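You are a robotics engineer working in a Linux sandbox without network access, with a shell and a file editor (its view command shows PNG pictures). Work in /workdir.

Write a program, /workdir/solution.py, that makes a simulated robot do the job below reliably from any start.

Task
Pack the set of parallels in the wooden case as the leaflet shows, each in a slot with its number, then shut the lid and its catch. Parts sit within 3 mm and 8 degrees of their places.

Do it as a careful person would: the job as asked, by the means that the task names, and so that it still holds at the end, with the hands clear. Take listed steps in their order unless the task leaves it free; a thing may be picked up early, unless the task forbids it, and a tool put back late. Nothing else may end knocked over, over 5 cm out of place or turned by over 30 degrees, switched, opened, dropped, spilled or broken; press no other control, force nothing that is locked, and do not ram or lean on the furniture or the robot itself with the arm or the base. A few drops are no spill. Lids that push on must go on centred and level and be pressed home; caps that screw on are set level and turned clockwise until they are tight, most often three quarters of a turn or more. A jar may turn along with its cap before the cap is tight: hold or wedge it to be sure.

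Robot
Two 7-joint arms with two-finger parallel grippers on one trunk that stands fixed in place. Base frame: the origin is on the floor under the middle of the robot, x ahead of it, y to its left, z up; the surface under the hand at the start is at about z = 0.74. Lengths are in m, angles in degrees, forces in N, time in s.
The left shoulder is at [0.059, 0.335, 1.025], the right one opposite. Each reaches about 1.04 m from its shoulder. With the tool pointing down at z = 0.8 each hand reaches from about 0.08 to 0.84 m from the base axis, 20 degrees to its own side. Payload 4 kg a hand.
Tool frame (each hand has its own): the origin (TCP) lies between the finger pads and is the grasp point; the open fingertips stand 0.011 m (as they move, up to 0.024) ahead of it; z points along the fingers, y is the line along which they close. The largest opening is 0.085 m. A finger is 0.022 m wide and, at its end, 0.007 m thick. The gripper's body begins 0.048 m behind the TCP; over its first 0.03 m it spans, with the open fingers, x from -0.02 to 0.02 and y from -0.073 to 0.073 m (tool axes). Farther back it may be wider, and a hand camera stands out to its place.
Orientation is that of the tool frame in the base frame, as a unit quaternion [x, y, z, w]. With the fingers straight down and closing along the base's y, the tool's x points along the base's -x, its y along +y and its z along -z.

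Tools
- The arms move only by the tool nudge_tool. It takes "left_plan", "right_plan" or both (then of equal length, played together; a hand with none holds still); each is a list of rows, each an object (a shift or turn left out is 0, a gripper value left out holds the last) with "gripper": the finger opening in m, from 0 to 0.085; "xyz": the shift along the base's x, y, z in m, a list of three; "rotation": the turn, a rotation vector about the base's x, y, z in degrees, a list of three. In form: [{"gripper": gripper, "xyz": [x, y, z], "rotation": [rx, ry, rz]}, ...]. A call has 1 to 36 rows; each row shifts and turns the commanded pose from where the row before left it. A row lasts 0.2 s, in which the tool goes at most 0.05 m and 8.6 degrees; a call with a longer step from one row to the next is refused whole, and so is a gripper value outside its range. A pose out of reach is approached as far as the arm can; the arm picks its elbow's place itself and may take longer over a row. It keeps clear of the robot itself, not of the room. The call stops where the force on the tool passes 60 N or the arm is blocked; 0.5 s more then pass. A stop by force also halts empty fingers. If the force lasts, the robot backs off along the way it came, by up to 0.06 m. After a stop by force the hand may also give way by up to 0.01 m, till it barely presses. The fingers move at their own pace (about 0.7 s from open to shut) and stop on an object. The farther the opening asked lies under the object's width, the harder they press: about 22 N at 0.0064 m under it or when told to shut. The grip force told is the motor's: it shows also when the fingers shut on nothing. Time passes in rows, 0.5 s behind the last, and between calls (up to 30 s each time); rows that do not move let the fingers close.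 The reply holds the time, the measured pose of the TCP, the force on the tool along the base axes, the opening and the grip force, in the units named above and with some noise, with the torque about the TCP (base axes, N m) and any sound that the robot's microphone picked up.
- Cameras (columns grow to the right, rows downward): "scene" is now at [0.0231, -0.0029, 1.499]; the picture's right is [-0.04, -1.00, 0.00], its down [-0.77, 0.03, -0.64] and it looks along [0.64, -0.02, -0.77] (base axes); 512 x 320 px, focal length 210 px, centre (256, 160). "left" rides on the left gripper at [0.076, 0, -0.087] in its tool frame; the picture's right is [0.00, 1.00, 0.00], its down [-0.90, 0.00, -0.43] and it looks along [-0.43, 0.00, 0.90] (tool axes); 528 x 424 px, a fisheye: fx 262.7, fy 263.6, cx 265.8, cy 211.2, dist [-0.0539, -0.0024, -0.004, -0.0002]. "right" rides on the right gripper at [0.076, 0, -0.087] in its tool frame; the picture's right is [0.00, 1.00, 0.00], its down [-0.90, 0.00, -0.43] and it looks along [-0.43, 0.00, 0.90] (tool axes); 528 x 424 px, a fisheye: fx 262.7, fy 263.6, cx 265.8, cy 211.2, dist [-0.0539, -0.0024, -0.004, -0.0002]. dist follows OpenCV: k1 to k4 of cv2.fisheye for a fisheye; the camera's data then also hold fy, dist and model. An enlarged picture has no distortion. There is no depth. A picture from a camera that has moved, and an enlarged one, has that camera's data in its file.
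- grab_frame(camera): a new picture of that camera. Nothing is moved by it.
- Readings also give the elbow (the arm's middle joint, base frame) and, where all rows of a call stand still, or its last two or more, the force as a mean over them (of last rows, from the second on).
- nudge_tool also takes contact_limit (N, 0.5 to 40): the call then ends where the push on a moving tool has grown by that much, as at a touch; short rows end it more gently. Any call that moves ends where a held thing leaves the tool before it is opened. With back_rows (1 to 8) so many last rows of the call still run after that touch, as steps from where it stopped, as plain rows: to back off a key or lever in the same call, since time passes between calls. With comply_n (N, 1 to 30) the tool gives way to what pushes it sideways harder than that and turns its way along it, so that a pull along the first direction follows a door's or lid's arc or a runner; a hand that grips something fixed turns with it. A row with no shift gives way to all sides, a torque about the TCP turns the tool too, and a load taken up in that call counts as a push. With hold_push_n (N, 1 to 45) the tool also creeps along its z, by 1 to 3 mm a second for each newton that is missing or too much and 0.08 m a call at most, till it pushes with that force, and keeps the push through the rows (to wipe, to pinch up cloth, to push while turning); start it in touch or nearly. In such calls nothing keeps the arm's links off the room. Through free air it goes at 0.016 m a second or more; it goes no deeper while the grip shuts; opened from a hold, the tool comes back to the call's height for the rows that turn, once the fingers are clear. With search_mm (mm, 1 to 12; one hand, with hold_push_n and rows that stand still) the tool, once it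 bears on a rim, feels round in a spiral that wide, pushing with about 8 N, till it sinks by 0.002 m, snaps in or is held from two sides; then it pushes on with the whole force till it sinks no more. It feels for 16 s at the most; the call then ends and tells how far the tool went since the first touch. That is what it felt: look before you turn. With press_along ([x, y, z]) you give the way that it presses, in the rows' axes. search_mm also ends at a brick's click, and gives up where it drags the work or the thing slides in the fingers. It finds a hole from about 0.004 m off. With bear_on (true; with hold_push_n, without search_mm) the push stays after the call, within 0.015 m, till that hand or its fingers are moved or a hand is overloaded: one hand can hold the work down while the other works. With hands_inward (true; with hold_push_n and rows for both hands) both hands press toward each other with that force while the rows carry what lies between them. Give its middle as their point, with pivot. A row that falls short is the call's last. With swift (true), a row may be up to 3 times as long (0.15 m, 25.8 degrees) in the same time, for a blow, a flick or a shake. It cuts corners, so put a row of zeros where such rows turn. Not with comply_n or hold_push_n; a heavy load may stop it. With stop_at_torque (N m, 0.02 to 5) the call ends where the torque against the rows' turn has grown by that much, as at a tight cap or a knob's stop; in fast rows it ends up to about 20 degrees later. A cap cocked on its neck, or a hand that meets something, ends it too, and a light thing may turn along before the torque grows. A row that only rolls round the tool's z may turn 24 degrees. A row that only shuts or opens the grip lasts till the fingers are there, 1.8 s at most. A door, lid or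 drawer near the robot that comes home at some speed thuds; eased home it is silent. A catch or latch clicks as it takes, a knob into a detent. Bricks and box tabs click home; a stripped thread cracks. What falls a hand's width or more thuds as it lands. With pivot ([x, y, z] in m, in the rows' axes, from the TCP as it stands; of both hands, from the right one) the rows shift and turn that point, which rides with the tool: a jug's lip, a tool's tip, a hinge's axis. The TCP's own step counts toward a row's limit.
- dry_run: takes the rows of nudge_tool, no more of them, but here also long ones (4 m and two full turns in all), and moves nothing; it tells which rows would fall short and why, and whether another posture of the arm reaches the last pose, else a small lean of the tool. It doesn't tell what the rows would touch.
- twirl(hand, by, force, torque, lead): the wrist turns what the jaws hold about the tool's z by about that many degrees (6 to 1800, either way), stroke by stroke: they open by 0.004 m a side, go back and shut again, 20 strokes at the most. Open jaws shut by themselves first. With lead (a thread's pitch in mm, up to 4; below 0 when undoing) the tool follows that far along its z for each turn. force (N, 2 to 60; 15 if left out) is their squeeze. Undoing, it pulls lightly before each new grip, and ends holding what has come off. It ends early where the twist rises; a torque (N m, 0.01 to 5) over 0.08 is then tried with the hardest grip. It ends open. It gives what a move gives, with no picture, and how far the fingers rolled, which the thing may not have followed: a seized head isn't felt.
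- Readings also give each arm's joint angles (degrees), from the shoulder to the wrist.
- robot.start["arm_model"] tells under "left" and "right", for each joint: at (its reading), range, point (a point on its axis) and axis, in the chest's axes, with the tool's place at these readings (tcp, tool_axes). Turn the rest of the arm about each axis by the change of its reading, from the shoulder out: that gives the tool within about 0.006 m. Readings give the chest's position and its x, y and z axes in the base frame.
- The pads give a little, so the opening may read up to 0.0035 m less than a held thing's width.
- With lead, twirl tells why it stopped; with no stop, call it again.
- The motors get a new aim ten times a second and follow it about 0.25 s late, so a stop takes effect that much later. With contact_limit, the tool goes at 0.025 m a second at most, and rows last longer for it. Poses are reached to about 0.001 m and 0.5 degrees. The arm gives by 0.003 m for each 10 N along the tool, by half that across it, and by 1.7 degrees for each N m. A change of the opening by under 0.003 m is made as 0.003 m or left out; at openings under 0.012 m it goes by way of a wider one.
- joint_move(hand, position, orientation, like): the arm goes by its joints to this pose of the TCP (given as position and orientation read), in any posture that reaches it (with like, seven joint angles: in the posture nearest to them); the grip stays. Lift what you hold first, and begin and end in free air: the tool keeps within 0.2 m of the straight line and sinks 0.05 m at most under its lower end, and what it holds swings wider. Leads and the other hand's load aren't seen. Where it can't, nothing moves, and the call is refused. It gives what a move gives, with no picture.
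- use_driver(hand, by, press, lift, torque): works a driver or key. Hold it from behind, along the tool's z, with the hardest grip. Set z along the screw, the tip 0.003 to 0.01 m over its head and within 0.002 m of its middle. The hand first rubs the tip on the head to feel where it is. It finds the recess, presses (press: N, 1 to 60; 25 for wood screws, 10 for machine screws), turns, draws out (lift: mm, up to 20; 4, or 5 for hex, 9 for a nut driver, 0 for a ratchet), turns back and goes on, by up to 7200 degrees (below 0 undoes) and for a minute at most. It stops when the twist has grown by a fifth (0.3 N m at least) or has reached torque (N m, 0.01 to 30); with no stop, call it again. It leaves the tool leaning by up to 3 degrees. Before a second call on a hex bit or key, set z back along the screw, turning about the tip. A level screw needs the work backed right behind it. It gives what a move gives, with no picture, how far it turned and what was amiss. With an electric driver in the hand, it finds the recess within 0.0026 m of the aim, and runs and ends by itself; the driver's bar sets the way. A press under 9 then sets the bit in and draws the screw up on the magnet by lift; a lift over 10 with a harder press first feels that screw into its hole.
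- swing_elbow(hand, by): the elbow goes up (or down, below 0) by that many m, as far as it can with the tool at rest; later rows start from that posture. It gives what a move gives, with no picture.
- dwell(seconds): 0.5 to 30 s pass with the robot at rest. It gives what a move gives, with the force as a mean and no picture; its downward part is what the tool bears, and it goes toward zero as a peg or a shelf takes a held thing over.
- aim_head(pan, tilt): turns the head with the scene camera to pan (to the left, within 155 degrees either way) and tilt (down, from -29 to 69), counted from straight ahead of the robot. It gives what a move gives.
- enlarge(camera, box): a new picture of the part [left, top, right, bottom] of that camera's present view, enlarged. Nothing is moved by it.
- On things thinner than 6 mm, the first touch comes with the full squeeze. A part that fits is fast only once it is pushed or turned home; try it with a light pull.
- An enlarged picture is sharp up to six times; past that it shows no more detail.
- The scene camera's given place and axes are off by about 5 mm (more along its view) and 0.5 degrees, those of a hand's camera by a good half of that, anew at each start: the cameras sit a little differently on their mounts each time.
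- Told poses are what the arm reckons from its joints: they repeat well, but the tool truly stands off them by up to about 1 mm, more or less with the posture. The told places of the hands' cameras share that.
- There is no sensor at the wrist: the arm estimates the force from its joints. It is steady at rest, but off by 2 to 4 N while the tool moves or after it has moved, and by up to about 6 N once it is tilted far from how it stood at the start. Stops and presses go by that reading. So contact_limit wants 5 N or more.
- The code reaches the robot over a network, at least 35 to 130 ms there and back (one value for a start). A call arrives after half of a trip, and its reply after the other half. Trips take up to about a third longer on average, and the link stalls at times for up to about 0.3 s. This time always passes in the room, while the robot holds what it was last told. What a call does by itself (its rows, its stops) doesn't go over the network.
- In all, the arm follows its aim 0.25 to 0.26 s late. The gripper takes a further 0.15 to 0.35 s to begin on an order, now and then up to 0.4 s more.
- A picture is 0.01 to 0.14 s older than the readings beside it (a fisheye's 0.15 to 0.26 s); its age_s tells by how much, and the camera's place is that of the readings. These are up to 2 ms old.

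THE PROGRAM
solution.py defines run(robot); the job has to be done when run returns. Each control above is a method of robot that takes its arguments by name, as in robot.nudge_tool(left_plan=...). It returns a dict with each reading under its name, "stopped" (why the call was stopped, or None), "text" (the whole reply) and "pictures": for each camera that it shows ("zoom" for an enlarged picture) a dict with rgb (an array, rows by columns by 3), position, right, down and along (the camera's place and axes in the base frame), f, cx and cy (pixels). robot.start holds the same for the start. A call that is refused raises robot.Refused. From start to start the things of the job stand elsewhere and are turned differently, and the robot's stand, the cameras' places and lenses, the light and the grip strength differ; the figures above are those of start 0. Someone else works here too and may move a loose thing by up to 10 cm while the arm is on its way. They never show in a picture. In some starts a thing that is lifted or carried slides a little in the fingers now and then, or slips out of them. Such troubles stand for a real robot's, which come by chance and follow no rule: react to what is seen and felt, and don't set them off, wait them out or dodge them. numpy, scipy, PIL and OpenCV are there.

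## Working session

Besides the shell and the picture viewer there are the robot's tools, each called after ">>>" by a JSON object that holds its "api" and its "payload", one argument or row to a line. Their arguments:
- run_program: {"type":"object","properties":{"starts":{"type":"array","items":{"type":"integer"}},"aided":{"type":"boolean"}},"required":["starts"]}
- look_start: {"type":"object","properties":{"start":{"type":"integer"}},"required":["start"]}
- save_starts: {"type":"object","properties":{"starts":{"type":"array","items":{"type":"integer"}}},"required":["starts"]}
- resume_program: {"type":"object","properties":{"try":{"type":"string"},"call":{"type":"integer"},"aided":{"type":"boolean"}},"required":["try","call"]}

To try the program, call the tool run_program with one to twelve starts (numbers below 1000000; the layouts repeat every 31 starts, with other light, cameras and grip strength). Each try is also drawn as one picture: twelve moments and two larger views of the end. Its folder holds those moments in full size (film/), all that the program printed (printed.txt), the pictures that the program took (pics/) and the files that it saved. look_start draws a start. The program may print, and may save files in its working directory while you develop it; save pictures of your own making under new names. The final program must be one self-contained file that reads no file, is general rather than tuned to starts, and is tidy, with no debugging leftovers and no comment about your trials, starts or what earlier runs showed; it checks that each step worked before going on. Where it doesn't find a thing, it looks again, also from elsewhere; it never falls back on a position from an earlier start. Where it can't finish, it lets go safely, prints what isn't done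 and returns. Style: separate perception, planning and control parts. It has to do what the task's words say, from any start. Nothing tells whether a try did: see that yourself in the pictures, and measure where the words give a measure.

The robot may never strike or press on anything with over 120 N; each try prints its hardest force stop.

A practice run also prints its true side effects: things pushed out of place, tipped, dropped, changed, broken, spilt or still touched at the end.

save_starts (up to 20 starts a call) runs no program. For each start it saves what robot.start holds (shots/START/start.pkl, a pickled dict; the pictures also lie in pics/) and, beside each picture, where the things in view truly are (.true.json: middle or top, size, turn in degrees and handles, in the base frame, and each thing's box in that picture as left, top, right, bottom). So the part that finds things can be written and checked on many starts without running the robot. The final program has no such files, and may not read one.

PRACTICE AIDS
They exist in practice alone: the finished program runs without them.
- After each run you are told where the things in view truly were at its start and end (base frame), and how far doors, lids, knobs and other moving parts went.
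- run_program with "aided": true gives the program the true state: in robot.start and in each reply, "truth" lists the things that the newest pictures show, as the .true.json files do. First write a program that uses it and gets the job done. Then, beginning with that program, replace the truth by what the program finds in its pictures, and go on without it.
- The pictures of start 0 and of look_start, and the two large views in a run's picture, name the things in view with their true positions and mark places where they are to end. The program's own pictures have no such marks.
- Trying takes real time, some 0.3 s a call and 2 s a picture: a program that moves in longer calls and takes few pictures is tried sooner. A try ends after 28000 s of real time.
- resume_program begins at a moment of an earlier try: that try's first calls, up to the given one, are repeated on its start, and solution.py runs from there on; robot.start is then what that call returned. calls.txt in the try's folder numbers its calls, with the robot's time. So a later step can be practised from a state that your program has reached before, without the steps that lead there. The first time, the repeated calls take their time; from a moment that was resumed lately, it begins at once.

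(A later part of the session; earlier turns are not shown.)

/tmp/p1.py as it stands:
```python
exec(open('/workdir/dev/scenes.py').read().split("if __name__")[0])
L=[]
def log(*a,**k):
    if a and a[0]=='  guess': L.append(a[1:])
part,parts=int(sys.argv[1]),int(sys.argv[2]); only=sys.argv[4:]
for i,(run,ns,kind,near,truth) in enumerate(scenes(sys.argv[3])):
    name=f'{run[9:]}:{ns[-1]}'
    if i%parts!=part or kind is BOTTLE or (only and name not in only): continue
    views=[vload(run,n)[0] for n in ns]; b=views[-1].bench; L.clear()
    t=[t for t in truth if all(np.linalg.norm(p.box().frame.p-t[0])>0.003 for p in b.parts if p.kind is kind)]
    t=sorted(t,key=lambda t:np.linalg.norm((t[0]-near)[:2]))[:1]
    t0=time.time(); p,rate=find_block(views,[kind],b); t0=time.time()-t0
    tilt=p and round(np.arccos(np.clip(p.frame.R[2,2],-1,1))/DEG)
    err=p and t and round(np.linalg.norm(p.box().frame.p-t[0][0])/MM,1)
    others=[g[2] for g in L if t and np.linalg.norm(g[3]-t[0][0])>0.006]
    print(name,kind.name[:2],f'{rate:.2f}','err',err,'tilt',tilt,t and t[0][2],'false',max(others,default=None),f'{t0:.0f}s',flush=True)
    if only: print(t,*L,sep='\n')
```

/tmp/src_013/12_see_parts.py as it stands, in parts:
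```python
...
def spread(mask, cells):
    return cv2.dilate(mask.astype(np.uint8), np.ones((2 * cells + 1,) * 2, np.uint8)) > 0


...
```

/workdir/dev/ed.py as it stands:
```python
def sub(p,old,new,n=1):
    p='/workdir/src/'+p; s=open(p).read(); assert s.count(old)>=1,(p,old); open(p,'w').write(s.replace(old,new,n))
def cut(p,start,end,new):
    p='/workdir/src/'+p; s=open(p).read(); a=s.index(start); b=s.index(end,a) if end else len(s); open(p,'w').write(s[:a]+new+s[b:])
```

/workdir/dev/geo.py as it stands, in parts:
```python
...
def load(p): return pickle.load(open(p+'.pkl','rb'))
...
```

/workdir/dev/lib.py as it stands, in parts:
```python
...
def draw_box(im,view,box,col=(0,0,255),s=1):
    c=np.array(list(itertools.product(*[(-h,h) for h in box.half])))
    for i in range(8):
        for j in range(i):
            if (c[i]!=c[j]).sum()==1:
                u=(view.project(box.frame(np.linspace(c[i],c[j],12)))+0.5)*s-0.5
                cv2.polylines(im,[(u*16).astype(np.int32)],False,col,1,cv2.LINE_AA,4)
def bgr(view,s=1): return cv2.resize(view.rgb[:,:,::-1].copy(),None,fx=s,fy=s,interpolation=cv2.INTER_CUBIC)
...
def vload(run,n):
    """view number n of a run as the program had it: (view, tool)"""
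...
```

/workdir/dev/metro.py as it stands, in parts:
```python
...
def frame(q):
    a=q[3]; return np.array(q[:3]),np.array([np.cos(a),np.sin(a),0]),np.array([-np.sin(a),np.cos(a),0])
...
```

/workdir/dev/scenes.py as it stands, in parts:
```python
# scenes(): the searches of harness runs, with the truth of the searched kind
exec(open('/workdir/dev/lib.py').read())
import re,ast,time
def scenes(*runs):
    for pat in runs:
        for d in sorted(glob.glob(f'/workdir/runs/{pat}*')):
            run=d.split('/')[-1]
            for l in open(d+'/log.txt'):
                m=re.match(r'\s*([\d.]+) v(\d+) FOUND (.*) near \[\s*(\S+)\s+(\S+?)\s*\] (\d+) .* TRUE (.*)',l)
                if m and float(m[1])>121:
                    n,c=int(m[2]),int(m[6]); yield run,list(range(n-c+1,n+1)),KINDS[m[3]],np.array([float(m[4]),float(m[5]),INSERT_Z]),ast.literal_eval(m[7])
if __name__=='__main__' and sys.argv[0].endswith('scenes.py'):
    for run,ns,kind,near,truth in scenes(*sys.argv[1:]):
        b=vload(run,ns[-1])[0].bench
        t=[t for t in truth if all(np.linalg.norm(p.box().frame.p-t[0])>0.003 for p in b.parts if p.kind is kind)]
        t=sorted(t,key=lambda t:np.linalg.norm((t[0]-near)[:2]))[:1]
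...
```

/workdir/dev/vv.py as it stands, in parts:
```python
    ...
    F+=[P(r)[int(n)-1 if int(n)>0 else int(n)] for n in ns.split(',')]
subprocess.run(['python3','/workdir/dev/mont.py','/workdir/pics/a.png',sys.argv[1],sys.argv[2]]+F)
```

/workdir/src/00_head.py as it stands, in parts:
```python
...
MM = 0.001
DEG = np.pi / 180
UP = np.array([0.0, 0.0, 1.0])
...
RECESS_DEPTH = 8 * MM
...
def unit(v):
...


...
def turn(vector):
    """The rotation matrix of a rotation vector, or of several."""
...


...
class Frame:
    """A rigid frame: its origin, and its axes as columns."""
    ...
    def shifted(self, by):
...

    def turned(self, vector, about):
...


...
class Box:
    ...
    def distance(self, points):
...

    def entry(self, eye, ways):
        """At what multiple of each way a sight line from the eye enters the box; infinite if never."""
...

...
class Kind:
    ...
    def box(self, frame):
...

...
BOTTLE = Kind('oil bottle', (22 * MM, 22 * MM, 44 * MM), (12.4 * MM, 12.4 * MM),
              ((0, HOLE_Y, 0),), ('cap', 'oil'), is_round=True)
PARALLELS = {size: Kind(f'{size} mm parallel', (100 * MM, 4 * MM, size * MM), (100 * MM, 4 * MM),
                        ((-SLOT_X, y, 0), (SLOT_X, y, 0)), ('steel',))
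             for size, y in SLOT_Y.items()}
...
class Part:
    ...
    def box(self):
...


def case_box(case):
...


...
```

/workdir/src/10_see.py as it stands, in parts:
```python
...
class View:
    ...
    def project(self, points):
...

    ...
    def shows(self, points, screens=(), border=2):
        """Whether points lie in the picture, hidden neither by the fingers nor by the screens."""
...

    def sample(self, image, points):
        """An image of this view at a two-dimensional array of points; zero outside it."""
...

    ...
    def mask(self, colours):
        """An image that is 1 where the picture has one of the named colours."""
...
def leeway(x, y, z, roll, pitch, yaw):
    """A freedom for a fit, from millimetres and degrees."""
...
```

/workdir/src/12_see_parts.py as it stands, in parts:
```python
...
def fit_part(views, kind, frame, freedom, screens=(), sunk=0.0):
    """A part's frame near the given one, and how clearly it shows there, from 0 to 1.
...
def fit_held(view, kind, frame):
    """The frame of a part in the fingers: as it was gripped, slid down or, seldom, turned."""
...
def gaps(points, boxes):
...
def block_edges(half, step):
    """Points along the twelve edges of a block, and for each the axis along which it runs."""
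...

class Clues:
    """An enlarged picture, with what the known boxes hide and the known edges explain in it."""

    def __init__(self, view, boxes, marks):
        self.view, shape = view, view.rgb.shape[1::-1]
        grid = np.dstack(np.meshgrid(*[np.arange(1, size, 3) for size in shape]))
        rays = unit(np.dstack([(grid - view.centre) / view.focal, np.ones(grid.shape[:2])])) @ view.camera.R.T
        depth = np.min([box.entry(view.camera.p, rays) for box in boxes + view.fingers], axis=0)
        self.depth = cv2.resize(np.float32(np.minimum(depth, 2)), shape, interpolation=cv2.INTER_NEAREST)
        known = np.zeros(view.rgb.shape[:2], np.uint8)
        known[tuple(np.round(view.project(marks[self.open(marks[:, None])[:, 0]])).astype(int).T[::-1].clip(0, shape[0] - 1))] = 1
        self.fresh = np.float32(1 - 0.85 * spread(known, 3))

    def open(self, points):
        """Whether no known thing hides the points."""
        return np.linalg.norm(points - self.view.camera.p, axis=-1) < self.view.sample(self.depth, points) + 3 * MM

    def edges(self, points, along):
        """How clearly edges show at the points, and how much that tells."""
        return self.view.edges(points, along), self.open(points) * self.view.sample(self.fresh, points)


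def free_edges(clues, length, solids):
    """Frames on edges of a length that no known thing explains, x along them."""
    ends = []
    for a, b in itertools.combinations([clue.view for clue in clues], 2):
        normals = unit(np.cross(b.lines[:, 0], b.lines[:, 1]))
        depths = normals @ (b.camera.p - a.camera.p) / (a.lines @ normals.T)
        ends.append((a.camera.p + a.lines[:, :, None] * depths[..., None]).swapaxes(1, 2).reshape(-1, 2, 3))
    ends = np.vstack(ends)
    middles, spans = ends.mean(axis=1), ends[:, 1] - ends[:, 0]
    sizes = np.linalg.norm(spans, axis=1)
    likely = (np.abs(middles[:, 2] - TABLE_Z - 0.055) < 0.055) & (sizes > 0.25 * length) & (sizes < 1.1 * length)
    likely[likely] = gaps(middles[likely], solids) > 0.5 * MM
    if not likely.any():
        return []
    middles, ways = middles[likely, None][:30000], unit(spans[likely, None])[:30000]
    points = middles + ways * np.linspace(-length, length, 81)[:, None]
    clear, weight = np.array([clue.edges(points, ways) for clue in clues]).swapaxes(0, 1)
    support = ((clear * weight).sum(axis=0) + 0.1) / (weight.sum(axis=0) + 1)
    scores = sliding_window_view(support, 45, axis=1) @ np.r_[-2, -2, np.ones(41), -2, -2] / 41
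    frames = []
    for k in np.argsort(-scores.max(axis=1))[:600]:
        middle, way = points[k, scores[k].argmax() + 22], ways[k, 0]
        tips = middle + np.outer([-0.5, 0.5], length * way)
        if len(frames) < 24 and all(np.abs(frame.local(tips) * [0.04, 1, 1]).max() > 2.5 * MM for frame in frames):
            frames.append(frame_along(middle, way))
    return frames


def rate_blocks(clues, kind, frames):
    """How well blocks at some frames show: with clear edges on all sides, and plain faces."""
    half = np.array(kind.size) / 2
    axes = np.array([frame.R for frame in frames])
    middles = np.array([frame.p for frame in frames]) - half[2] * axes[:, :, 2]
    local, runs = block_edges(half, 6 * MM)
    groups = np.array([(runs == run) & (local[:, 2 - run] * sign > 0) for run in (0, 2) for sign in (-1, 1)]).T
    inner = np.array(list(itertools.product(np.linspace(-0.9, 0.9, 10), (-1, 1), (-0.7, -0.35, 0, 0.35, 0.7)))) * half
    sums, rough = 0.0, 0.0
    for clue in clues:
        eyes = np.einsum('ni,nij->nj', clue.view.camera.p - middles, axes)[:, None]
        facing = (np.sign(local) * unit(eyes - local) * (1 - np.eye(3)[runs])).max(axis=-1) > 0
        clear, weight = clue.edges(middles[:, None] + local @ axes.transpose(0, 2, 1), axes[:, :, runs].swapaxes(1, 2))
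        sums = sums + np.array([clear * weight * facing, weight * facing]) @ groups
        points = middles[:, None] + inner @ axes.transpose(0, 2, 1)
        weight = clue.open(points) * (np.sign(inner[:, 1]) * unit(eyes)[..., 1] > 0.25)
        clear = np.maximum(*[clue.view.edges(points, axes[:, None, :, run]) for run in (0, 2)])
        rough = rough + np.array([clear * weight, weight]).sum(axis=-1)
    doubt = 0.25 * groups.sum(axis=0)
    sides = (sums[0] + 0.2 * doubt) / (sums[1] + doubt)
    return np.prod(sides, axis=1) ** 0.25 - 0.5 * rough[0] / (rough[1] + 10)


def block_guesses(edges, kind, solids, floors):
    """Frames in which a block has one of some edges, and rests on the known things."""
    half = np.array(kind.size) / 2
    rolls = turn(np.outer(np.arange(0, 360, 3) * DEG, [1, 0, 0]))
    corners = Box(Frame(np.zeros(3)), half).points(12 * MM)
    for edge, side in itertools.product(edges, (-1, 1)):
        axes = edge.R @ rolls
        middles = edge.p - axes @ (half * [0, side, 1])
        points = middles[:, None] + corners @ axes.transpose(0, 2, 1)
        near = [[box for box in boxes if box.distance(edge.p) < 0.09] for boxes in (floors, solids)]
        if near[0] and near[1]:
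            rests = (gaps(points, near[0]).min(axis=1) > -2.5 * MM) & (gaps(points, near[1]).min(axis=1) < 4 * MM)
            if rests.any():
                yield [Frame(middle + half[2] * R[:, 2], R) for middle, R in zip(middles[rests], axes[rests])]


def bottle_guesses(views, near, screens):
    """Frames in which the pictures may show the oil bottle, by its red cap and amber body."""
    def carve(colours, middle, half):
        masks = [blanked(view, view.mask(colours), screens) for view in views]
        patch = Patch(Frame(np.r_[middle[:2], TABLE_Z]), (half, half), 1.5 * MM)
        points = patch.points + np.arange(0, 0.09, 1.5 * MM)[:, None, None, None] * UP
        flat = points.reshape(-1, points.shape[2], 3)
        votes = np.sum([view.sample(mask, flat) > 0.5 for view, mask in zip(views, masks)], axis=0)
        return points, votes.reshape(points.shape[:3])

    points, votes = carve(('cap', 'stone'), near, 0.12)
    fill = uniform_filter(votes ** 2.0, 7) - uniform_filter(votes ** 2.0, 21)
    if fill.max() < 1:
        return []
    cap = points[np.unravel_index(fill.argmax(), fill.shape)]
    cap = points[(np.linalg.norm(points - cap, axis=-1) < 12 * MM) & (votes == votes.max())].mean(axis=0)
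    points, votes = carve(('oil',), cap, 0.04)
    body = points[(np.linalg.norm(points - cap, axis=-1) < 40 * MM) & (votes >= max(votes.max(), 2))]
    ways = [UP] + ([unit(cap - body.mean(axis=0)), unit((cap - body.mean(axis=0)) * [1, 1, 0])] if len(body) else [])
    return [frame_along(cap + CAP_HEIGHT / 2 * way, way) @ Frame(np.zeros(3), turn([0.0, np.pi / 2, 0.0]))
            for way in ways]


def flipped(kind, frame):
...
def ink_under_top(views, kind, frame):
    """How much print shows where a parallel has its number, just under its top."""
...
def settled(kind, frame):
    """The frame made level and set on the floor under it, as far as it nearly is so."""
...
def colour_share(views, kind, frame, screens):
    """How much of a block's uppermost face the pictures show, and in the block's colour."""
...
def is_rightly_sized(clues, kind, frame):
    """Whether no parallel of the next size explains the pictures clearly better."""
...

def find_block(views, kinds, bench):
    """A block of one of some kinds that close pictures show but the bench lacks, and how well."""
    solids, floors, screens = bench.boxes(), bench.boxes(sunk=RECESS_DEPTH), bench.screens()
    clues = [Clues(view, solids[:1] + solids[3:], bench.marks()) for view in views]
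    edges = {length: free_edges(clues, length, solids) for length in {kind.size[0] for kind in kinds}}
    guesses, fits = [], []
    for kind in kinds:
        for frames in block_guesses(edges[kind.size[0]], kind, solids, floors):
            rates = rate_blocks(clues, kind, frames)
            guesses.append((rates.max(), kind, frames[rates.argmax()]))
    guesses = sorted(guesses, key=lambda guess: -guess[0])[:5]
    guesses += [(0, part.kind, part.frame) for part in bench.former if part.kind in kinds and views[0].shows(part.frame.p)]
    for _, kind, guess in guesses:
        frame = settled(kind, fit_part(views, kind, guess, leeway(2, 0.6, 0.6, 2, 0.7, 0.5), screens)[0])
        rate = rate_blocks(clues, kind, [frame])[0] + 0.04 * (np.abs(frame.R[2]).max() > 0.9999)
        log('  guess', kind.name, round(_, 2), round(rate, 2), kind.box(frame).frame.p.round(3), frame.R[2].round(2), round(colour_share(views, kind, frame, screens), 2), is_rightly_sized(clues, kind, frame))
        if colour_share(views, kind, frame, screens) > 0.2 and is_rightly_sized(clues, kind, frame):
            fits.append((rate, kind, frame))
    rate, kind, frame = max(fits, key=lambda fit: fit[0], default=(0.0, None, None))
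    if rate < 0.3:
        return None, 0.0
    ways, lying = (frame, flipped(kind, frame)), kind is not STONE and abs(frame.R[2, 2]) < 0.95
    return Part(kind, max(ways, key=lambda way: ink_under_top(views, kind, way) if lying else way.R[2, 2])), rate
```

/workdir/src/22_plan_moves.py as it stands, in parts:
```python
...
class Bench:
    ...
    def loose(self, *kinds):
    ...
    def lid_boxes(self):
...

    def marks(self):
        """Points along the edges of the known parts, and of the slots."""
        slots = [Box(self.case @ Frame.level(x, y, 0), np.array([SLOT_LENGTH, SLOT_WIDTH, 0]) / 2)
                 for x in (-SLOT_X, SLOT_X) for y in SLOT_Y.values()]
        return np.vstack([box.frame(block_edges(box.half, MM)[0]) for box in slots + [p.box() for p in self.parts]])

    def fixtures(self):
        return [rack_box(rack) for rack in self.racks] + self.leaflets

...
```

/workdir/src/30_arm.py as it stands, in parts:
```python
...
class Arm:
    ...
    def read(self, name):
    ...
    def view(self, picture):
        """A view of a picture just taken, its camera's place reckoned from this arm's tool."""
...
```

```bash
cd /workdir && export OMP_NUM_THREADS=1 && cat > /tmp/p2.py <<'E'
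exec(open('/workdir/dev/scenes.py').read().split("if __name__")[0])
rows=[]
S={f'{r[0][9:]}:{r[1][-1]}':r for r in scenes(sys.argv[1])}
for name in sys.argv[2:]:
    run,ns,kind,near,truth=S[name]
    views=[vload(run,n)[0] for n in ns]; b=views[-1].bench
    t=[t for t in truth if all(np.linalg.norm(p.box().frame.p-t[0])>0.003 for p in b.parts if p.kind is kind)]
    t=sorted(t,key=lambda t:np.linalg.norm((t[0]-near)[:2]))[:1]
    c=np.array(t[0][0]) if t else near-0.015*UP; row=[]
    for v in views:
        u=v.project(c); r=np.abs(v.project(c+0.062*v.camera.R[:,0])-u).max()
        M=np.array([[150/r,0,150-u[0]*150/r],[0,150/r,150-u[1]*150/r]])
        row.append(cv2.warpAffine(bgr(v),M,(300,300),flags=cv2.INTER_CUBIC))
    cv2.putText(row[0],name,(3,14),0,.5,(0,255,255)); rows.append(np.hstack(row+[0*row[0]]*(4-len(row))))
cv2.imwrite('/workdir/pics/a.png',np.vstack(rows))
E
python3 /tmp/p2.py 019 5:41 5:137 5:150 5:128 5:29
```

```text
(no output)
```

View /workdir/pics/a.png

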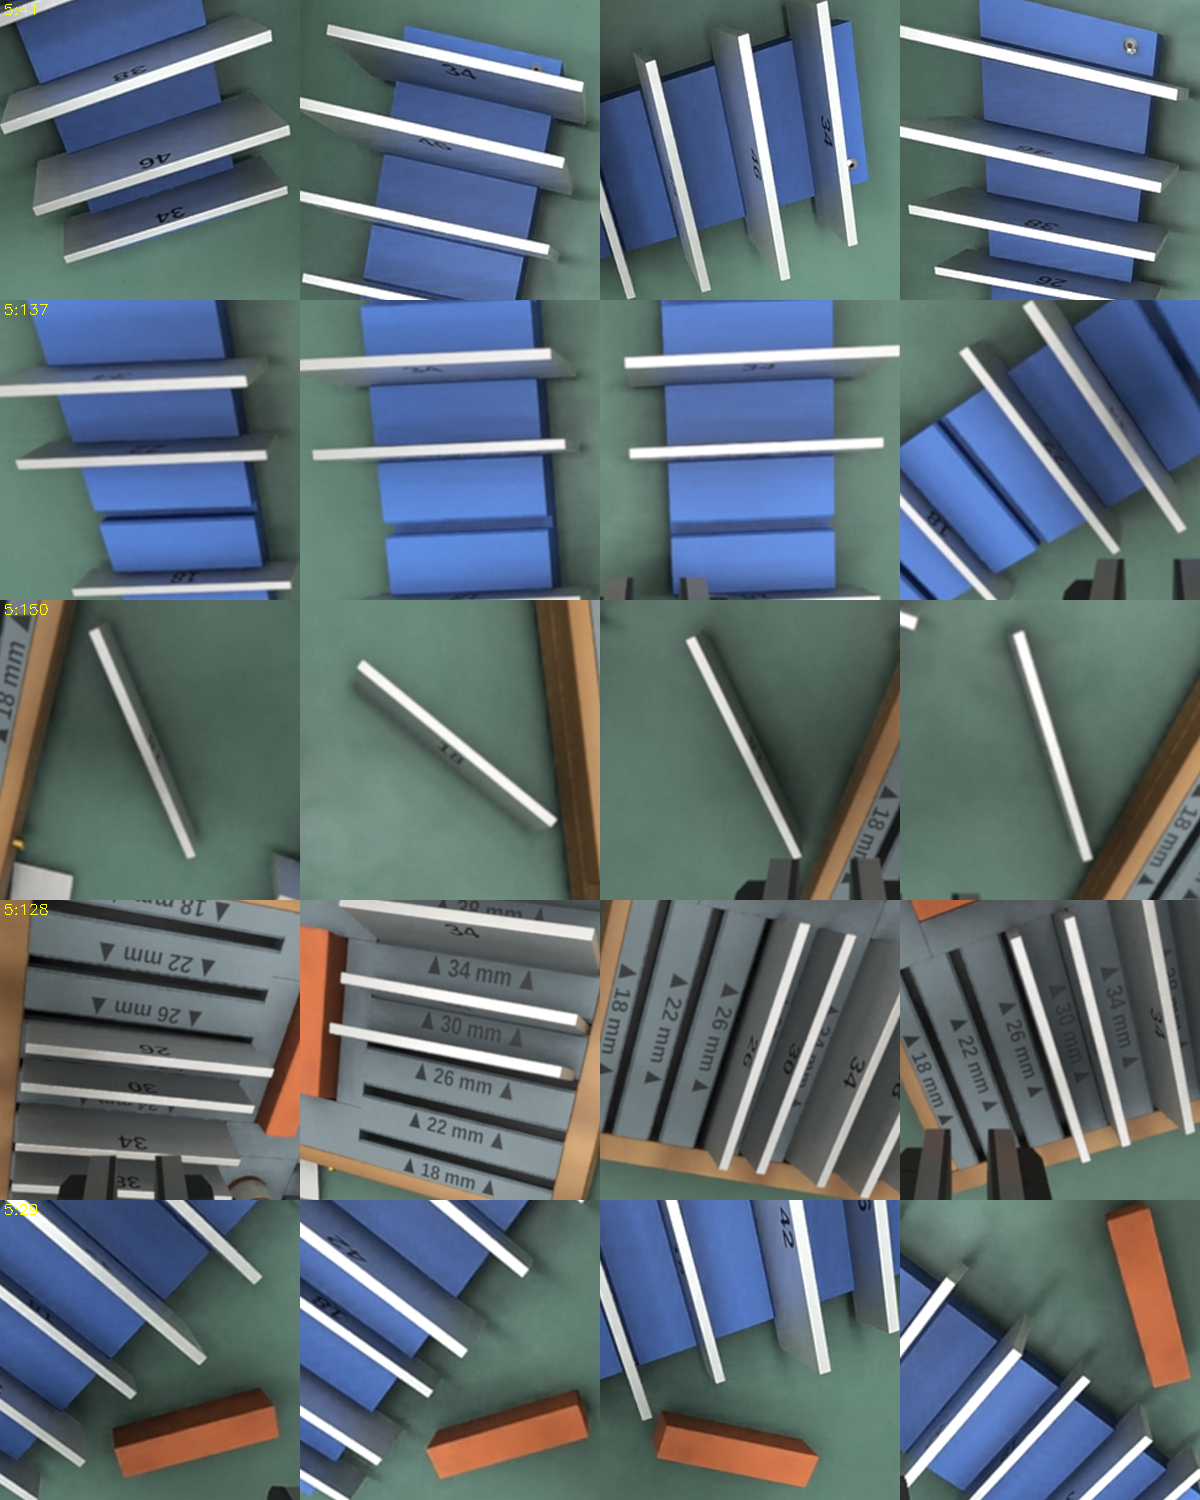

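```bash
cd /workdir && export OMP_NUM_THREADS=1 && python3 - <<'E'
exec(open('dev/ed.py').read())
cut('12_see_parts.py','def rate_blocks(','def block_guesses','''def rate_blocks(clues, kind, frames):
    """How much blocks at some frames explain of the pictures.

    Steel faces that look up are bright and plain, with clear edges; the others mirror the bench.
    """
    half = np.array(kind.size) / 2
    axes = np.array([frame.R for frame in frames])
    middles = np.array([frame.p for frame in frames]) - half[2] * axes[:, :, 2]
    local, runs = block_edges(half, 5 * MM)
    normals = np.sign(local) * (1 - np.eye(3)[runs])
    inner = np.array(list(itertools.product(np.linspace(-0.9, 0.9, 10), (-1, 1), (-0.65, -0.2, 0.2, 0.65)))) * half
    total = 0.0
    for clue in clues:
        eyes = np.einsum('ni,nij->nj', clue.view.camera.p - middles, axes)[:, None]
        facing = normals * unit(eyes - local)
        expected = 0.12 + 0.3 * np.clip(normals * axes[:, None, 2] * (facing > 0), 0, 1).max(axis=-1)
        clear, weight = clue.edges(middles[:, None] + local @ axes.transpose(0, 2, 1), axes[:, :, runs].swapaxes(1, 2))
        total = total + ((clear - expected) * weight * np.clip(facing.max(axis=-1) / 0.25, 0, 1)).sum(axis=1)
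        points, side = middles[:, None] + inner @ axes.transpose(0, 2, 1), np.sign(inner[:, 1])
        weight = clue.open(points) * np.clip(side * axes[:, 2:, 1], 0, 1) * (side * unit(eyes)[..., 1] > 0.25)
        clear = np.maximum(*[clue.view.edges(points, axes[:, None, :, run]) for run in (0, 2)])
        total = total - (clear * weight).sum(axis=1)
    return total / len(clues) / 40


''')
sub('12_see_parts.py','if rate < 0.3:','if rate < 0.15:')
E
python3 /tmp/p1.py 0 2 019 > /tmp/o1 2>&1 & python3 /tmp/p1.py 1 2 019 > /tmp/o2 2>&1; wait; cat /tmp/o1 /tmp/o2 | sort -V | grep -v "err 0.* tilt 90 90 false None\|0.00 err None tilt None \[\]" | paste - - 
```

```text
0:28 46 0.48 err 0.8 tilt 90 90 false 0.16 5s	0:51 42 0.51 err 1.0 tilt 0 0 false None 5s
0:70 38 0.62 err 1.0 tilt 90 88 false None 5s	0:98 34 0.27 err [] tilt 90 [] false None 5s
0:108 34 0.19 err [] tilt 15 [] false None 3s	0:118 34 0.18 err [] tilt 16 [] false None 3s
5:29 oi 0.48 err [] tilt 0 [] false None 5s	5:41 46 0.49 err 0.4 tilt 0 0 false 0.06 5s
5:53 46 0.00 err None tilt None 90 false 0.14 4s	5:58 46 0.00 err None tilt None 90 false 0.14 4s
5:85 34 0.53 err [] tilt 11 [] false None 5s	5:90 34 0.15 err [] tilt 90 [] false None 5s
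5:101 34 0.52 err [] tilt 10 [] false None 6s	5:114 30 0.35 err 0.5 tilt 81 85 false None 6s
5:128 26 0.43 err 1.2 tilt 2 0 false None 6s	5:137 22 0.43 err 0.6 tilt 0 0 false 0.16 5s
5:150 18 0.51 err 0.5 tilt 0 0 false None 6s	7:44 46 0.43 err 0.7 tilt 0 0 false 0.3 6s
7:49 46 0.38 err 1.2 tilt 90 90 false 0.09 5s	7:54 46 0.47 err 0.6 tilt 85 90 false None 5s
16:29 oi 0.46 err [] tilt 0 [] false None 4s	21:37 46 0.65 err 1.2 tilt 90 90 false None 5s
21:50 42 0.24 err 42.0 tilt 0 55 false 0.24 5s	21:55 38 0.42 err 20.9 tilt 59 16 false 0.42 5s
21:60 38 0.42 err 21.3 tilt 58 19 false 0.42 5s	21:65 38 0.33 err 36.8 tilt 14 90 false 0.33 5s
21:70 38 0.34 err 1.4 tilt 13 13 false 0.33 5s	21:75 34 0.38 err 1.1 tilt 0 0 false 0.31 5s
21:140 26 0.59 err 1.8 tilt 90 90 false None 4s	21:145 26 0.42 err 0.6 tilt 101 103 false None 5s
27:44 46 0.00 err None tilt None 90 false 0.15 4s	27:64 42 0.48 err 0.5 tilt 90 90 false 0.18 5s
27:69 42 0.64 err 1.0 tilt 69 69 false None 5s	27:108 26 0.51 err 1.2 tilt 90 90 false None 5s
```

```bash
cd /workdir && export OMP_NUM_THREADS=1 && python3 /tmp/p1.py 0 1 019 27:44 5:58 21:50 7:54 | sed 's/array//g; s/np.float64//g; s/np.True_/T/; s/np.False_/F/; s/ mm parallel//' & python3 /tmp/p2.py 019 27:44 5:58 21:50 0:98; wait
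```

```text
21:50 42 0.24 err 42.0 tilt 0 55 false 0.24 6s
[([0.633, -0.231, 0.767], -90.0, 55)]
('42', (0.23), (0.24), ([ 0.645, -0.245,  0.765]), ([0.  , 0.49, 0.87]), np.float32(0.62), T)
('42', (0.2), (0.24), ([ 0.654, -0.244,  0.801]), ([-0.,  0., -1.]), np.float32(0.53), T)
('42', (0.2), (0.2), ([ 0.636, -0.244,  0.768]), ([-0.04, -0.84,  0.55]), np.float32(0.48), T)
('42', (0.2), (0.23), ([ 0.643, -0.245,  0.765]), ([-0.  , -0.58,  0.81]), np.float32(0.61), T)
('42', (0.17), (0.18), ([ 0.653, -0.244,  0.797]), ([ 0., -0., -1.]), np.float32(0.59), T)
27:44 46 0.00 err None tilt None 90 false 0.15 5s
[([0.717, 0.035, 0.77], 160.0, 90)]
('46', (0.14), (0.13), ([ 0.662, -0.017,  0.763]), ([-0.03, -0.37,  0.93]), np.float32(0.0), T)
('46', (0.12), (0.12), ([0.634, 0.009, 0.804]), ([-0.01,  0.37, -0.93]), np.float32(0.07), T)
('46', (0.12), (0.14), ([ 0.675, -0.023,  0.765]), ([-0.03, -0.45,  0.89]), np.float32(0.0), T)
('46', (0.11), (0.15), ([ 0.657, -0.001,  0.793]), ([-0.01,  0.43,  0.9 ]), np.float32(0.02), F)
('46', (0.11), (0.13), ([ 0.625, -0.002,  0.766]), ([-0.01,  0.32,  0.95]), np.float32(0.0), T)
5:58 46 0.00 err None tilt None 90 false 0.14 4s
[([0.725, 0.256, 0.79], 7.0, 90)]
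('46', (0.16), (0.07), ([0.847, 0.286, 0.807]), ([-0.,  0., -1.]), np.float32(0.09), T)
('46', (0.14), (0.14), ([0.78 , 0.174, 0.789]), ([-0.  ,  0.1 , -0.99]), np.float32(0.0), T)
('46', (0.1), (0.1), ([0.84 , 0.288, 0.86 ]), ([ 0.92,  0.4 , -0.06]), np.float32(0.08), T)
('46', (0.08), (0.08), ([0.743, 0.182, 0.793]), ([0.  , 0.16, 0.99]), np.float32(0.0), T)
('46', (0.08), (0.14), ([0.826, 0.293, 0.775]), ([0., 0., 1.]), np.float32(0.7), T)
7:54 46 0.47 err 0.6 tilt 85 90 false None 5s
[([0.673, -0.232, 0.756], -86.0, 90)]
('46', (0.42), (0.44), ([ 0.673, -0.232,  0.757]), ([-0.,  1.,  0.]), np.float32(0.93), T)
('46', (0.34), (0.47), ([ 0.673, -0.232,  0.756]), ([-0.02,  1.  ,  0.08]), np.float32(0.95), T)
('46', (0.27), (0.44), ([ 0.673, -0.232,  0.757]), ([0., 1., 0.]), np.float32(0.93), T)
('46', (0.24), (0.45), ([ 0.673, -0.232,  0.757]), ([ 0.,  1., -0.]), np.float32(0.93), T)
('46', (0.22), (0.35), ([ 0.674, -0.232,  0.757]), ([-0.07,  0.99,  0.09]), np.float32(0.94), T)
```

View /workdir/pics/a.png

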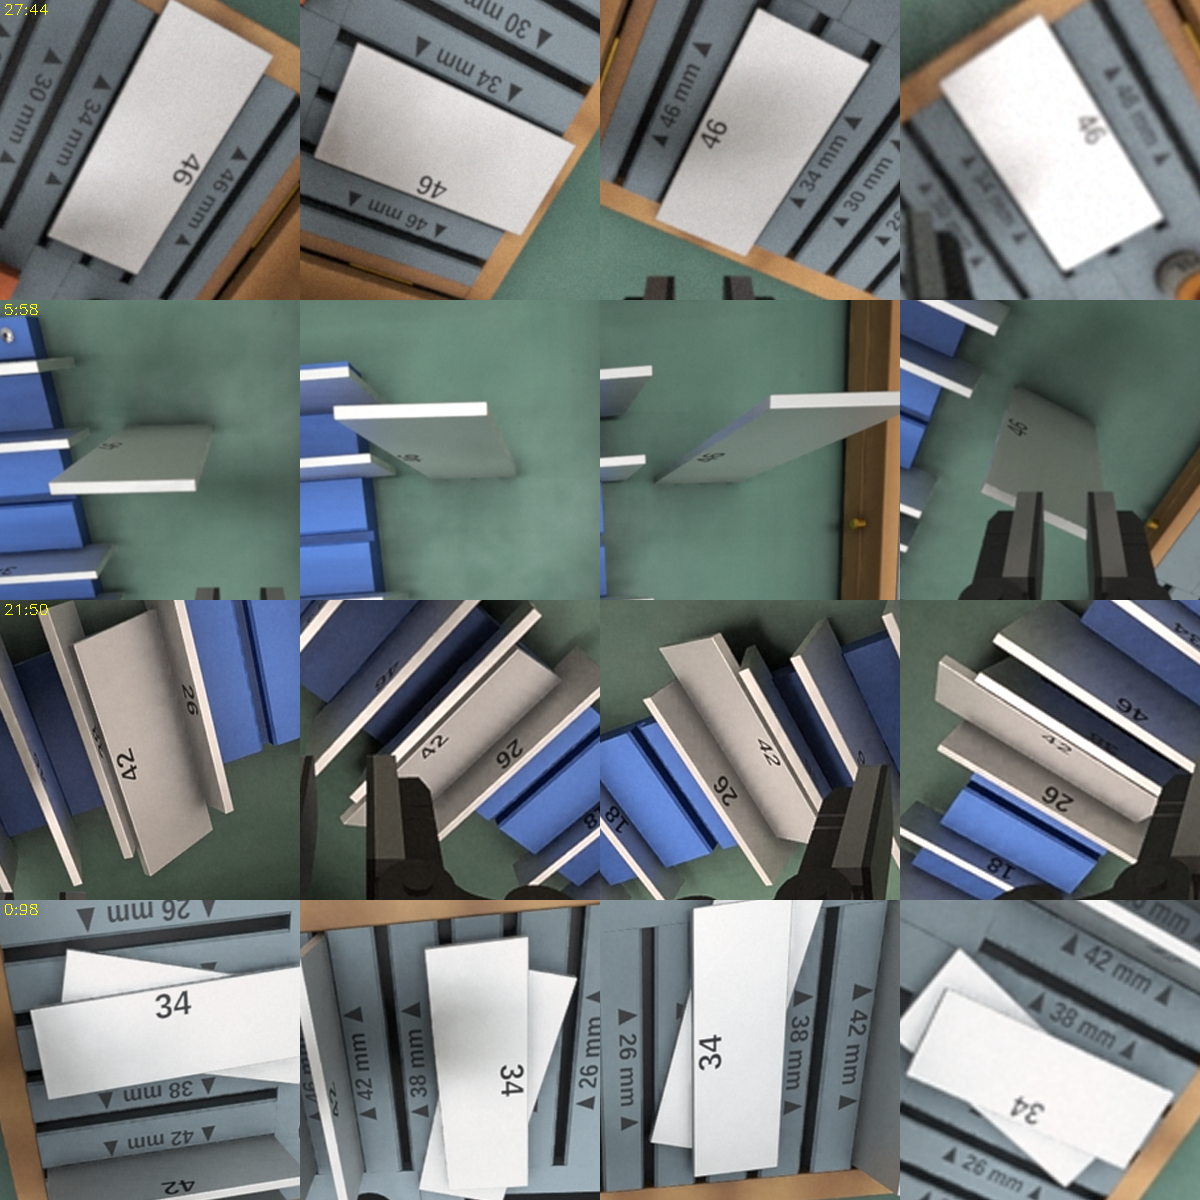

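```bash
cd /workdir && export OMP_NUM_THREADS=1 && python3 - <<'E'
exec(open('dev/ed.py').read())
cut('12_see_parts.py','class Clues:','    def open(self','''class Clues:
    """An enlarged picture, with what the known things hide in it and which edges they explain."""

    def __init__(self, view, fixtures, parts):
        self.view, size = view, np.array(view.rgb.shape[1::-1])
        grid = np.dstack(np.meshgrid(*[np.arange(1, count, 3) for count in size]))
        rays = unit(np.dstack([(grid - view.centre) / view.focal, np.ones(grid.shape[:2])])) @ view.camera.R.T
        boxes = [part.box() for part in parts]
        depth = np.min([box.entry(view.camera.p, rays) for box in fixtures + boxes + view.fingers], axis=0)
        self.depth = cv2.resize(np.float32(np.minimum(depth, 2)), size, interpolation=cv2.INTER_NEAREST)
        known = np.zeros(size[::-1], bool)
        for box in boxes:
            points = box.frame(block_edges(box.half, MM)[0])
            columns, rows = view.project(points[self.open(points[None])[0]]).round().clip(0, size - 1).astype(int).T
            known[rows, columns] = True
        self.fresh = np.float32(1 - 0.85 * spread(known, 3))

''')
sub('12_see_parts.py','''def free_edges(clues, length, solids):
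    """Frames on edges of a length that no known thing explains, x along them."""''','''def free_edges(clues, length, colours, solids):
    """Frames on edges of a length and colour that no known thing explains, x along them."""''')
sub('12_see_parts.py','''    support = ((clear''','''    clear *= [clue.view.sample(np.float32(spread(clue.view.mask(colours), 3)), points) for clue in clues]
    support = ((clear''')
cut('12_see_parts.py','def block_guesses(','def bottle_guesses','''def resting_frames(edge, run, kind, solids, floors):
    """Frames in which a block rests on known things, with an edge along one of its axes there."""
    half, order = np.array(kind.size) / 2, np.roll(np.arange(3), run)
    axes = np.vstack([edge.R @ turn(np.outer(np.arange(0, 360, 3) * DEG, [1, 0, 0]))[:, :, order]] * 2)
    middles = edge.p - np.einsum('nij,nj->ni', axes, np.repeat([[0, 1, 1], [0, -1, 1]], 120, axis=0)[:, order] * half)
    points = middles[:, None] + Box(Frame(np.zeros(3)), half).points(12 * MM) @ axes.transpose(0, 2, 1)
    under, around = [gaps(points, boxes[:1] + [box for box in boxes if box.distance(edge.p) < 0.11]).min(axis=1)
                     for boxes in (floors, solids)]
    rests = (under > -2.5 * MM) & (around < 4 * MM)
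    return [Frame(middle + half[2] * R[:, 2], R) for middle, R in zip(middles[rests], axes[rests])]


def nudged_frames(part):
    """Frames in which an upright part may be after a knock: slid along or tipped sideways."""
    foot = part.frame(-part.kind.height * UP)
    return [part.frame.turned(roll * DEG * part.frame.R[:, 0], foot).shifted(slide * MM * part.frame.R[:, 0])
            for roll in np.arange(-24, 24.1, 1.5) for slide in range(-20, 21, 4)]


''')
cut('12_see_parts.py','def find_block(',None,'''def seem_moved(views, bench):
    """The loose blocks whose places some close pictures show, but not the blocks themselves."""
    clues = [Clues(view, bench.furniture(), []) for view in views]
    return [part for part in bench.loose() if not part.kind.is_round
            and sum(view.shows(part.frame.p, bench.screens(without=part), 40) for view in views) > 1
            and rate_blocks(clues, part.kind, [part.frame])[0] < 0.12]


def find_block(views, bench):
    """A block that the bench lacks and some close pictures show, and how well; or None."""
    solids, floors, screens = bench.boxes(), bench.boxes(sunk=RECESS_DEPTH), bench.screens()
    clues = [Clues(view, bench.furniture(), bench.parts) for view in views]
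    edges, guesses, fits = cache(partial(free_edges, clues, solids=solids)), [], []
    for kind in bench.missing()[:4]:
        groups = [(0.0, resting_frames(edge, run, kind, solids, floors))
                  for run in ((0,) if kind is STONE else (0, 2)) for edge in edges(kind.size[run], kind.colours)]
        groups += [(0.1, nudged_frames(part)) for part in bench.former
                   if part.kind is kind and any(view.shows(part.frame.p) for view in views)]
        for bonus, frames in groups:
            rates = rate_blocks(clues, kind, frames) if frames else np.zeros(1)
            if rates.max() > 0.02:
                guesses.append((rates.max() + bonus, bonus, kind, frames[rates.argmax()]))
    for _, bonus, kind, guess in sorted(guesses, key=lambda guess: -guess[0])[:6]:
        frame = settled(kind, fit_part(views, kind, guess, leeway(2, 0.6, 0.6, 2, 0.7, 0.5), screens)[0])
        rate = rate_blocks(clues, kind, [frame])[0]
        log('  guess', kind.name, round(_, 2), round(rate, 2), kind.box(frame).frame.p.round(3), frame.R[2].round(2), round(float(colour_share(views, kind, frame, screens)), 2), is_rightly_sized(clues, kind, frame))
        if rate > 0.15 and colour_share(views, kind, frame, screens) > 0.25 and is_rightly_sized(clues, kind, frame):
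            fits.append((rate + bonus + 0.04 * (np.abs(frame.R[2]).max() > 0.9999), kind, frame))
    if not fits:
        return None
    rate, kind, frame = max(fits, key=lambda fit: fit[0])
    ways, lying = (frame, flipped(kind, frame)), kind is not STONE and abs(frame.R[2, 2]) < 0.9
    return Part(kind, max(ways, key=lambda way: ink_under_top(views, kind, way) if lying else way.R[2, 2])), rate


''')
cut('22_plan_moves.py','    def marks(self):','    def fixtures(self):','''    def missing(self):
        """The kinds of block of which not all are known."""
        return [kind for kind in (STONE, *PARALLELS.values())
                if sum(part.kind is kind for part in self.parts) < len(kind.seats)]

    def furniture(self):
        return self.fixtures() + [case_box(self.case)] + lid_boxes(self.case, self.lid)

''')
E
cat > /tmp/p1.py <<'E'
exec(open('/workdir/dev/scenes.py').read().split("if __name__")[0])
L=[]
def log(*a,**k):
    if a and a[0]=='  guess': L.append(a[1:])
part,parts=int(sys.argv[1]),int(sys.argv[2]); only=sys.argv[4:]
for i,(run,ns,kind,near,truth) in enumerate(scenes(sys.argv[3])):
    name=f'{run[9:]}:{ns[-1]}'
    if i%parts!=part or kind is BOTTLE or (only and name not in only): continue
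    views=[vload(run,n)[0] for n in ns]; b=views[-1].bench; L.clear()
    first=next(v for v in (vload(run,n)[0] for n in range(10,20)) if v.bench and len(v.bench.parts)>10).bench
    b.former=[p for p in first.parts if all(np.linalg.norm(p.frame.p-q.frame.p)>0.003 for q in b.parts)]
    t=[t for t in truth if all(np.linalg.norm(p.box().frame.p-t[0])>0.003 for p in b.parts if p.kind is kind)]
    t=sorted(t,key=lambda t:np.linalg.norm((t[0]-near)[:2]))[:1]
    t0=time.time(); moved=seem_moved(views,b); out=[]
    for p in moved: b.parts.remove(p); b.former.append(p)
    while b.missing():
        f=find_block(views,b)
        if not f: break
        p,rate=f; b.parts.append(p); tilt=round(np.arccos(np.clip(p.frame.R[2,2],-1,1))/DEG); L.append('--')
        out.append(f'{p.kind.name[:2]} {rate:.2f} t{tilt}'+(f'/{t[0][2]} e{np.linalg.norm(p.box().frame.p-t[0][0])/MM:.1f}' if t and p.kind is kind else ''))
    print(name,kind.name[:2]+('' if t else '?'),*['-'+p.kind.name[:2] for p in moved],'>',', '.join(out),f'{time.time()-t0:.0f}s',flush=True)
    if only: print(t,*L,sep='\n')
E
cat > dev/pt.sh <<'E'
#!/bin/bash
export OMP_NUM_THREADS=1
python3 /tmp/p1.py 0 2 "$@" > /tmp/o1 2>&1 & python3 /tmp/p1.py 1 2 "$@" > /tmp/o2 2>&1; wait
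if [ $# -gt 1 ]; then cat /tmp/o1 /tmp/o2 | sed 's/array//g; s/np.float64//g; s/np.True_/T/; s/np.False_/F/; s/ mm parallel//; s/[(),]//g; s/  */ /g'; else cat /tmp/o1 /tmp/o2 | sort -V | paste - - -; fi
E
chmod +x dev/pt.sh; cp /tmp/p1.py dev/p1.py; dev/pt.sh 019
```

```text
0:28 46 > 46 0.48 t90/90 e0.8 6s	0:33 46 > 46 0.65 t90/90 e0.6 6s	0:46 46 > 46 0.64 t90/90 e0.9 6s
0:51 42 > 42 0.51 t0/0 e1.0 6s	0:70 38 > 38 0.62 t87/88 e0.7 7s	0:75 38 > 38 0.62 t90/90 e0.5 8s
0:98 34? > 34 0.32 t90 20s	0:103 34? > 38 0.36 t90 16s	0:108 34? > 34 0.19 t15 11s
0:114 34? >  6s	0:118 34? >  7s	0:124 34? >  5s
0:129 34? >  6s	0:134 34? > 34 0.25 t90 19s	0:146 34? > 34 0.48 t0, 38 0.48 t90 19s
0:156 34? > 34 0.28 t90, 38 0.18 t9 20s	5:29 oi? > oi 0.47 t0 6s	5:41 46 > 46 0.59 t0/0 e0.6 7s
5:53 46 > 46 0.39 t90/90 e0.3 6s	5:58 46 > 46 0.34 t90/90 e0.3 6s	5:85 34? > 34 0.54 t10 6s
5:90 34? >  5s	5:95 34? >  5s	5:101 34? > 34 0.52 t10 6s
5:114 30 > 30 0.35 t81/85 e0.5 6s	5:119 30 > 30 0.62 t90/90 e0.1 6s	5:128 26 > 26 0.60 t0/0 e0.7 8s
5:137 22 -46 > 22 0.53 t0/0 e0.6, 46 0.42 t94 13s	5:150 18 > 18 0.51 t0/0 e0.5 7s	7:44 46 > 46 0.53 t0/0 e0.7 7s
7:49 46 -34 > 34 0.42 t12, 46 0.41 t90/90 e1.2 16s	7:54 46 -34 > 46 0.53 t90/90 e1.1, 34 0.46 t13 18s	16:29 oi? > oi 0.46 t0 5s
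21:27 46 > 46 0.61 t90/90 e0.9 8s	21:32 46 -38 > 46 0.65 t90/90 e0.9, 38 0.41 t12 16s	21:37 46 -38 > 46 0.65 t90/90 e1.2, 38 0.40 t12 16s
21:50 42 -38 -26 > 38 0.40 t15, 26 0.35 t12 37s	21:55 38 -26 -42 > 38 0.49 t15/16 e1.3, 26 0.44 t11, 42 0.30 t54 44s	21:60 38 -26 -42 > 38 0.46 t17/19 e1.3, 26 0.43 t11, 42 0.31 t57 45s
21:65 38 -46 -42 > 46 0.55 t13, 42 0.41 t90, 38 0.27 t90/90 e1.6 46s	21:70 38 > 46 0.45 t90, 38 0.44 t13/13 e1.1 18s	21:75 34 > 34 0.48 t0/0 e1.1, 46 0.21 t27 18s
21:140 26 > 26 0.59 t90/90 e1.9 15s	21:145 26 > 26 0.47 t101/103 e0.6 21s	27:44 46 > 46 0.67 t90/90 e0.8 8s
27:64 42 -30 -26 > 30 0.47 t12, 42 0.47 t90/90 e0.3, 26 0.45 t10 31s	27:69 42 > 42 0.64 t69/69 e1.0 8s	27:74 42 > 42 0.60 t90/90 e0.9 6s
27:79 42 > 42 0.60 t90/90 e0.9 6s	27:108 26 -18 > 26 0.58 t90/90 e1.3, 18 0.34 t0 15s	
```

```bash
cd /workdir; cp /tmp/p2.py dev/p2.py; for s in 27 7; do grep -m1 -A14 "TAKE oilstone" runs/019_start$s/log.txt | grep -v probe | cut -c1-210; done; grep -m1 -A12 "TAKE oilstone" runs/019_start5/log.txt | tail -7| cut -c1-210
```

```text
 163.3 v025 TAKE oilstone right [0.7, -0.4, -0.6, 0.0, -0.0, -0.1] 0.53 cost 2.57 grip [8.2, 0.0, 15.7]
 167.2 v025   pinch 0.0161 [-1.6 -1.3 -0.7]
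 176.3 v026   case [-0.6, -0.6, -0.1, 0.0, 0.0, 0.1]
 176.3 v026   held [(0.56, [-0.7, -0.1, -0.1, 0.0, -0.0, 0.0]), (0.57, [-2.4, -0.0, -2.5, 0.0, 0.0, 0.1]), (0.54, [-3.4, 0.1, -3.2, 0.0, 1.1, 0.0])]
 179.5 v027   case [-0.1, 0.1, -0.1, 0.0, 0.0, 0.0]
 179.5 v027   held [(0.49, [-0.0, -0.0, -0.2, -0.0, 0.0, 0.0]), (0.53, [-2.4, -0.0, -2.5, -0.0, 0.0, 0.0]), (0.5, [-3.3, 0.0, -3.1, -0.0, 1.1, 0.0])]
 181.6 v027   stage True [0.7, 0.4, 0.6, 0.2, -0.3, -0.3] [-1.9  0.  -1.6]
 182.8 v027   stage True [-0.7, -0.4, -0.7, -0.1, 0.3, 0.1] [-1.6  0.  -1.4]
 185.5 v027   stage True [0.2, 0.5, 1.0, -0.2, 0.0, -0.1] [-1.   1.  -1.2]
 186.9 v027   seat [0.9, 0.8, 4.8, -0.1, -0.2, -0.1] [-3.7 -0.7  7.5]
 198.2 v031   case [-0.0, -0.3, 0.0, 0.0, 0.0, -0.1]
 198.2 v031   seated [0.46 0.37 0.54 0.4 ] [1.8, 1.4, 0.0, -0.0, -0.0, 0.1]
 136.4 v025 TAKE oilstone right [-0.1, 0.2, -0.9, -0.0, -0.0, -0.1] 0.58 cost 0.78 grip [0.0, 0.0, 13.4]
 139.9 v025   pinch 0.016 [ 0.2 -0.2  1.8]
 147.2 v026   case [0.5, -0.5, -0.1, 0.0, 0.0, -0.2]
 147.2 v026   held [(0.43, [1.0, 0.2, -0.9, -0.0, -0.1, 0.0]), (0.54, [-0.5, 0.2, -3.6, 0.0, 0.0, -0.0]), (0.48, [-0.6, 0.2, -3.7, 0.0, 0.5, -0.0])]
 150.2 v027   case [0.1, 0.3, 0.1, 0.0, 0.0, -0.0]
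 150.2 v027   held [(0.38, [0.7, 0.5, -0.0, 0.0, 0.0, -0.0]), (0.51, [-0.5, 0.3, -3.6, -0.0, 0.0, 0.1]), (0.45, [-0.7, 0.2, -3.9, -0.0, 0.4, 0.0])]
 152.0 v027   stage True [0.2, 0.2, -0.2, -0.4, -0.1, -0.3] [ 1.2 -0.7  0. ]
 153.2 v027   stage True [0.2, 0.2, -0.5, 0.4, -0.1, -0.1] [0.9 0.8 0.6]
 155.7 v027   stage True [1.5, 0.3, 1.1, -0.4, 0.0, 0.4] [0.3 0.2 2.7]
 157.1 v027   seat [2.3, -0.2, 4.7, -0.3, -0.7, 0.4] [-2.8 -1.7  9.9]
 163.1 v031   case [0.2, -0.1, 0.1, 0.0, 0.0, 0.0]
 163.1 v031   seated [0.39 0.37 0.56 0.38] [1.8, -0.1, 0.1, 0.0, -0.0, 0.1]
 164.1 v029   find [(0.56, [0.599, -0.282, 0.761]), (0.58, [0.599, -0.282, 0.76]), (0.56, [0.6, -0.282, 0.761]), (0.56, [0.599, -0.283, 0.759])]
 164.1 v029 FOUND oilstone near [ 0.6161 -0.2404] 4 (array([ 0.5994, -0.2828,  0.76  ]), array([-0.,  0.,  1.]), 148) TRUE []
 164.1 v029   astray seat False width 70.0 play 0.012 tool z [ 0.18  0.29 -0.94]
 173.2 v030 TAKE oilstone right [-0.3, 0.3, -0.9, -0.0, 0.0, -0.1] 0.62 cost 1.41 grip [-0.0, -5.5, 8.4]
 177.3 v030   pinch 0.07 [ 0.  -0.5  1.7]
 185.6 v031   case [0.2, -0.0, 0.0, 0.0, 0.0, -0.3]
 185.6 v031   held [(0.37, [-0.0, 0.2, -0.9, -0.0, 0.0, 0.0]), (0.48, [0.0, -0.3, -2.9, -0.0, -0.0, 0.0]), (0.42, [0.1, -0.2, -2.8, 0.0, 0.3, -0.0])]
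```

```bash
cd /workdir && export OMP_NUM_THREADS=1; for d in runs/016_*; do grep -m1 -A9 "TAKE oilstone" $d/log.txt | grep "TAKE\|held" | sed -n '1p;3p' | cut -c1-170; done; python3 - <<'E'
exec(open('dev/lib.py').read())
row=[]
for run,n in (('019_start7',27),('019_start27',27),('019_start7',25)):
    v,tool=vload(run,n); im=bgr(v)
    f=tool@v.load.frame if v.load else v.bench.loose(STONE)[0].frame
    g=fit_held(v,STONE,f) if v.load else f
    draw_box(im,v,STONE.box(f),(255,0,0)); draw_box(im,v,STONE.box(g),(0,255,0)); row.append(im)
cv2.imwrite('pics/a.png',np.hstack(row))
E
```

```text
 161.5 v022 TAKE oilstone right [0.2, -0.7, -0.9, -0.0, -0.0, -0.1] 0.56 cost 0.72 grip [0.0, 0.0, 13.4]
 173.9 v024   held [(0.37, [1.6, -0.5, -0.1, -0.0, 0.0, 0.1]), (0.5, [-0.2, -0.4, -4.7, 0.0, 0.0, -0.0]), (0.45, [-0.2, -0.4, -4.9, -0.0, 0.5, 0.0])]
 154.7 v022 TAKE oilstone right [0.3, 0.2, -0.9, 0.0, 0.0, -0.0] 0.63 cost 1.77 grip [-30.6, 0.0, 15.7]
 166.3 v024   held [(0.52, [0.1, -0.2, -0.9, 0.0, -0.0, 0.0]), (0.55, [-0.0, -0.2, -2.0, 0.0, 0.0, 0.0]), (0.49, [-0.0, -0.2, -2.0, 0.0, -0.1, 0.0])]
 164.1 v022 TAKE oilstone right [0.6, -0.3, -0.5, 0.0, -0.0, -0.0] 0.53 cost 2.56 grip [8.2, 0.0, 15.7]
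 180.2 v024   held [(0.51, [-0.4, -0.0, -0.1, -0.0, 0.0, 0.1]), (0.52, [-2.4, 0.0, -2.3, -0.0, 0.0, 0.1]), (0.49, [-3.7, 0.1, -3.0, -0.0, 1.2, 0.0])]
 154.1 v022 TAKE oilstone right [-0.6, 0.3, -0.3, -0.0, 0.0, 0.6] 0.59 cost 1.25 grip [-0.0, -5.5, 8.4]
 169.9 v024   held [(0.2, [-0.1, 0.0, 0.0, 0.0, -0.0, -0.0]), (0.36, [-0.1, -0.0, -6.8, 0.0, 0.0, -0.0]), (0.31, [0.0, -0.1, -7.2, 0.0, 0.0, -0.0])]
```

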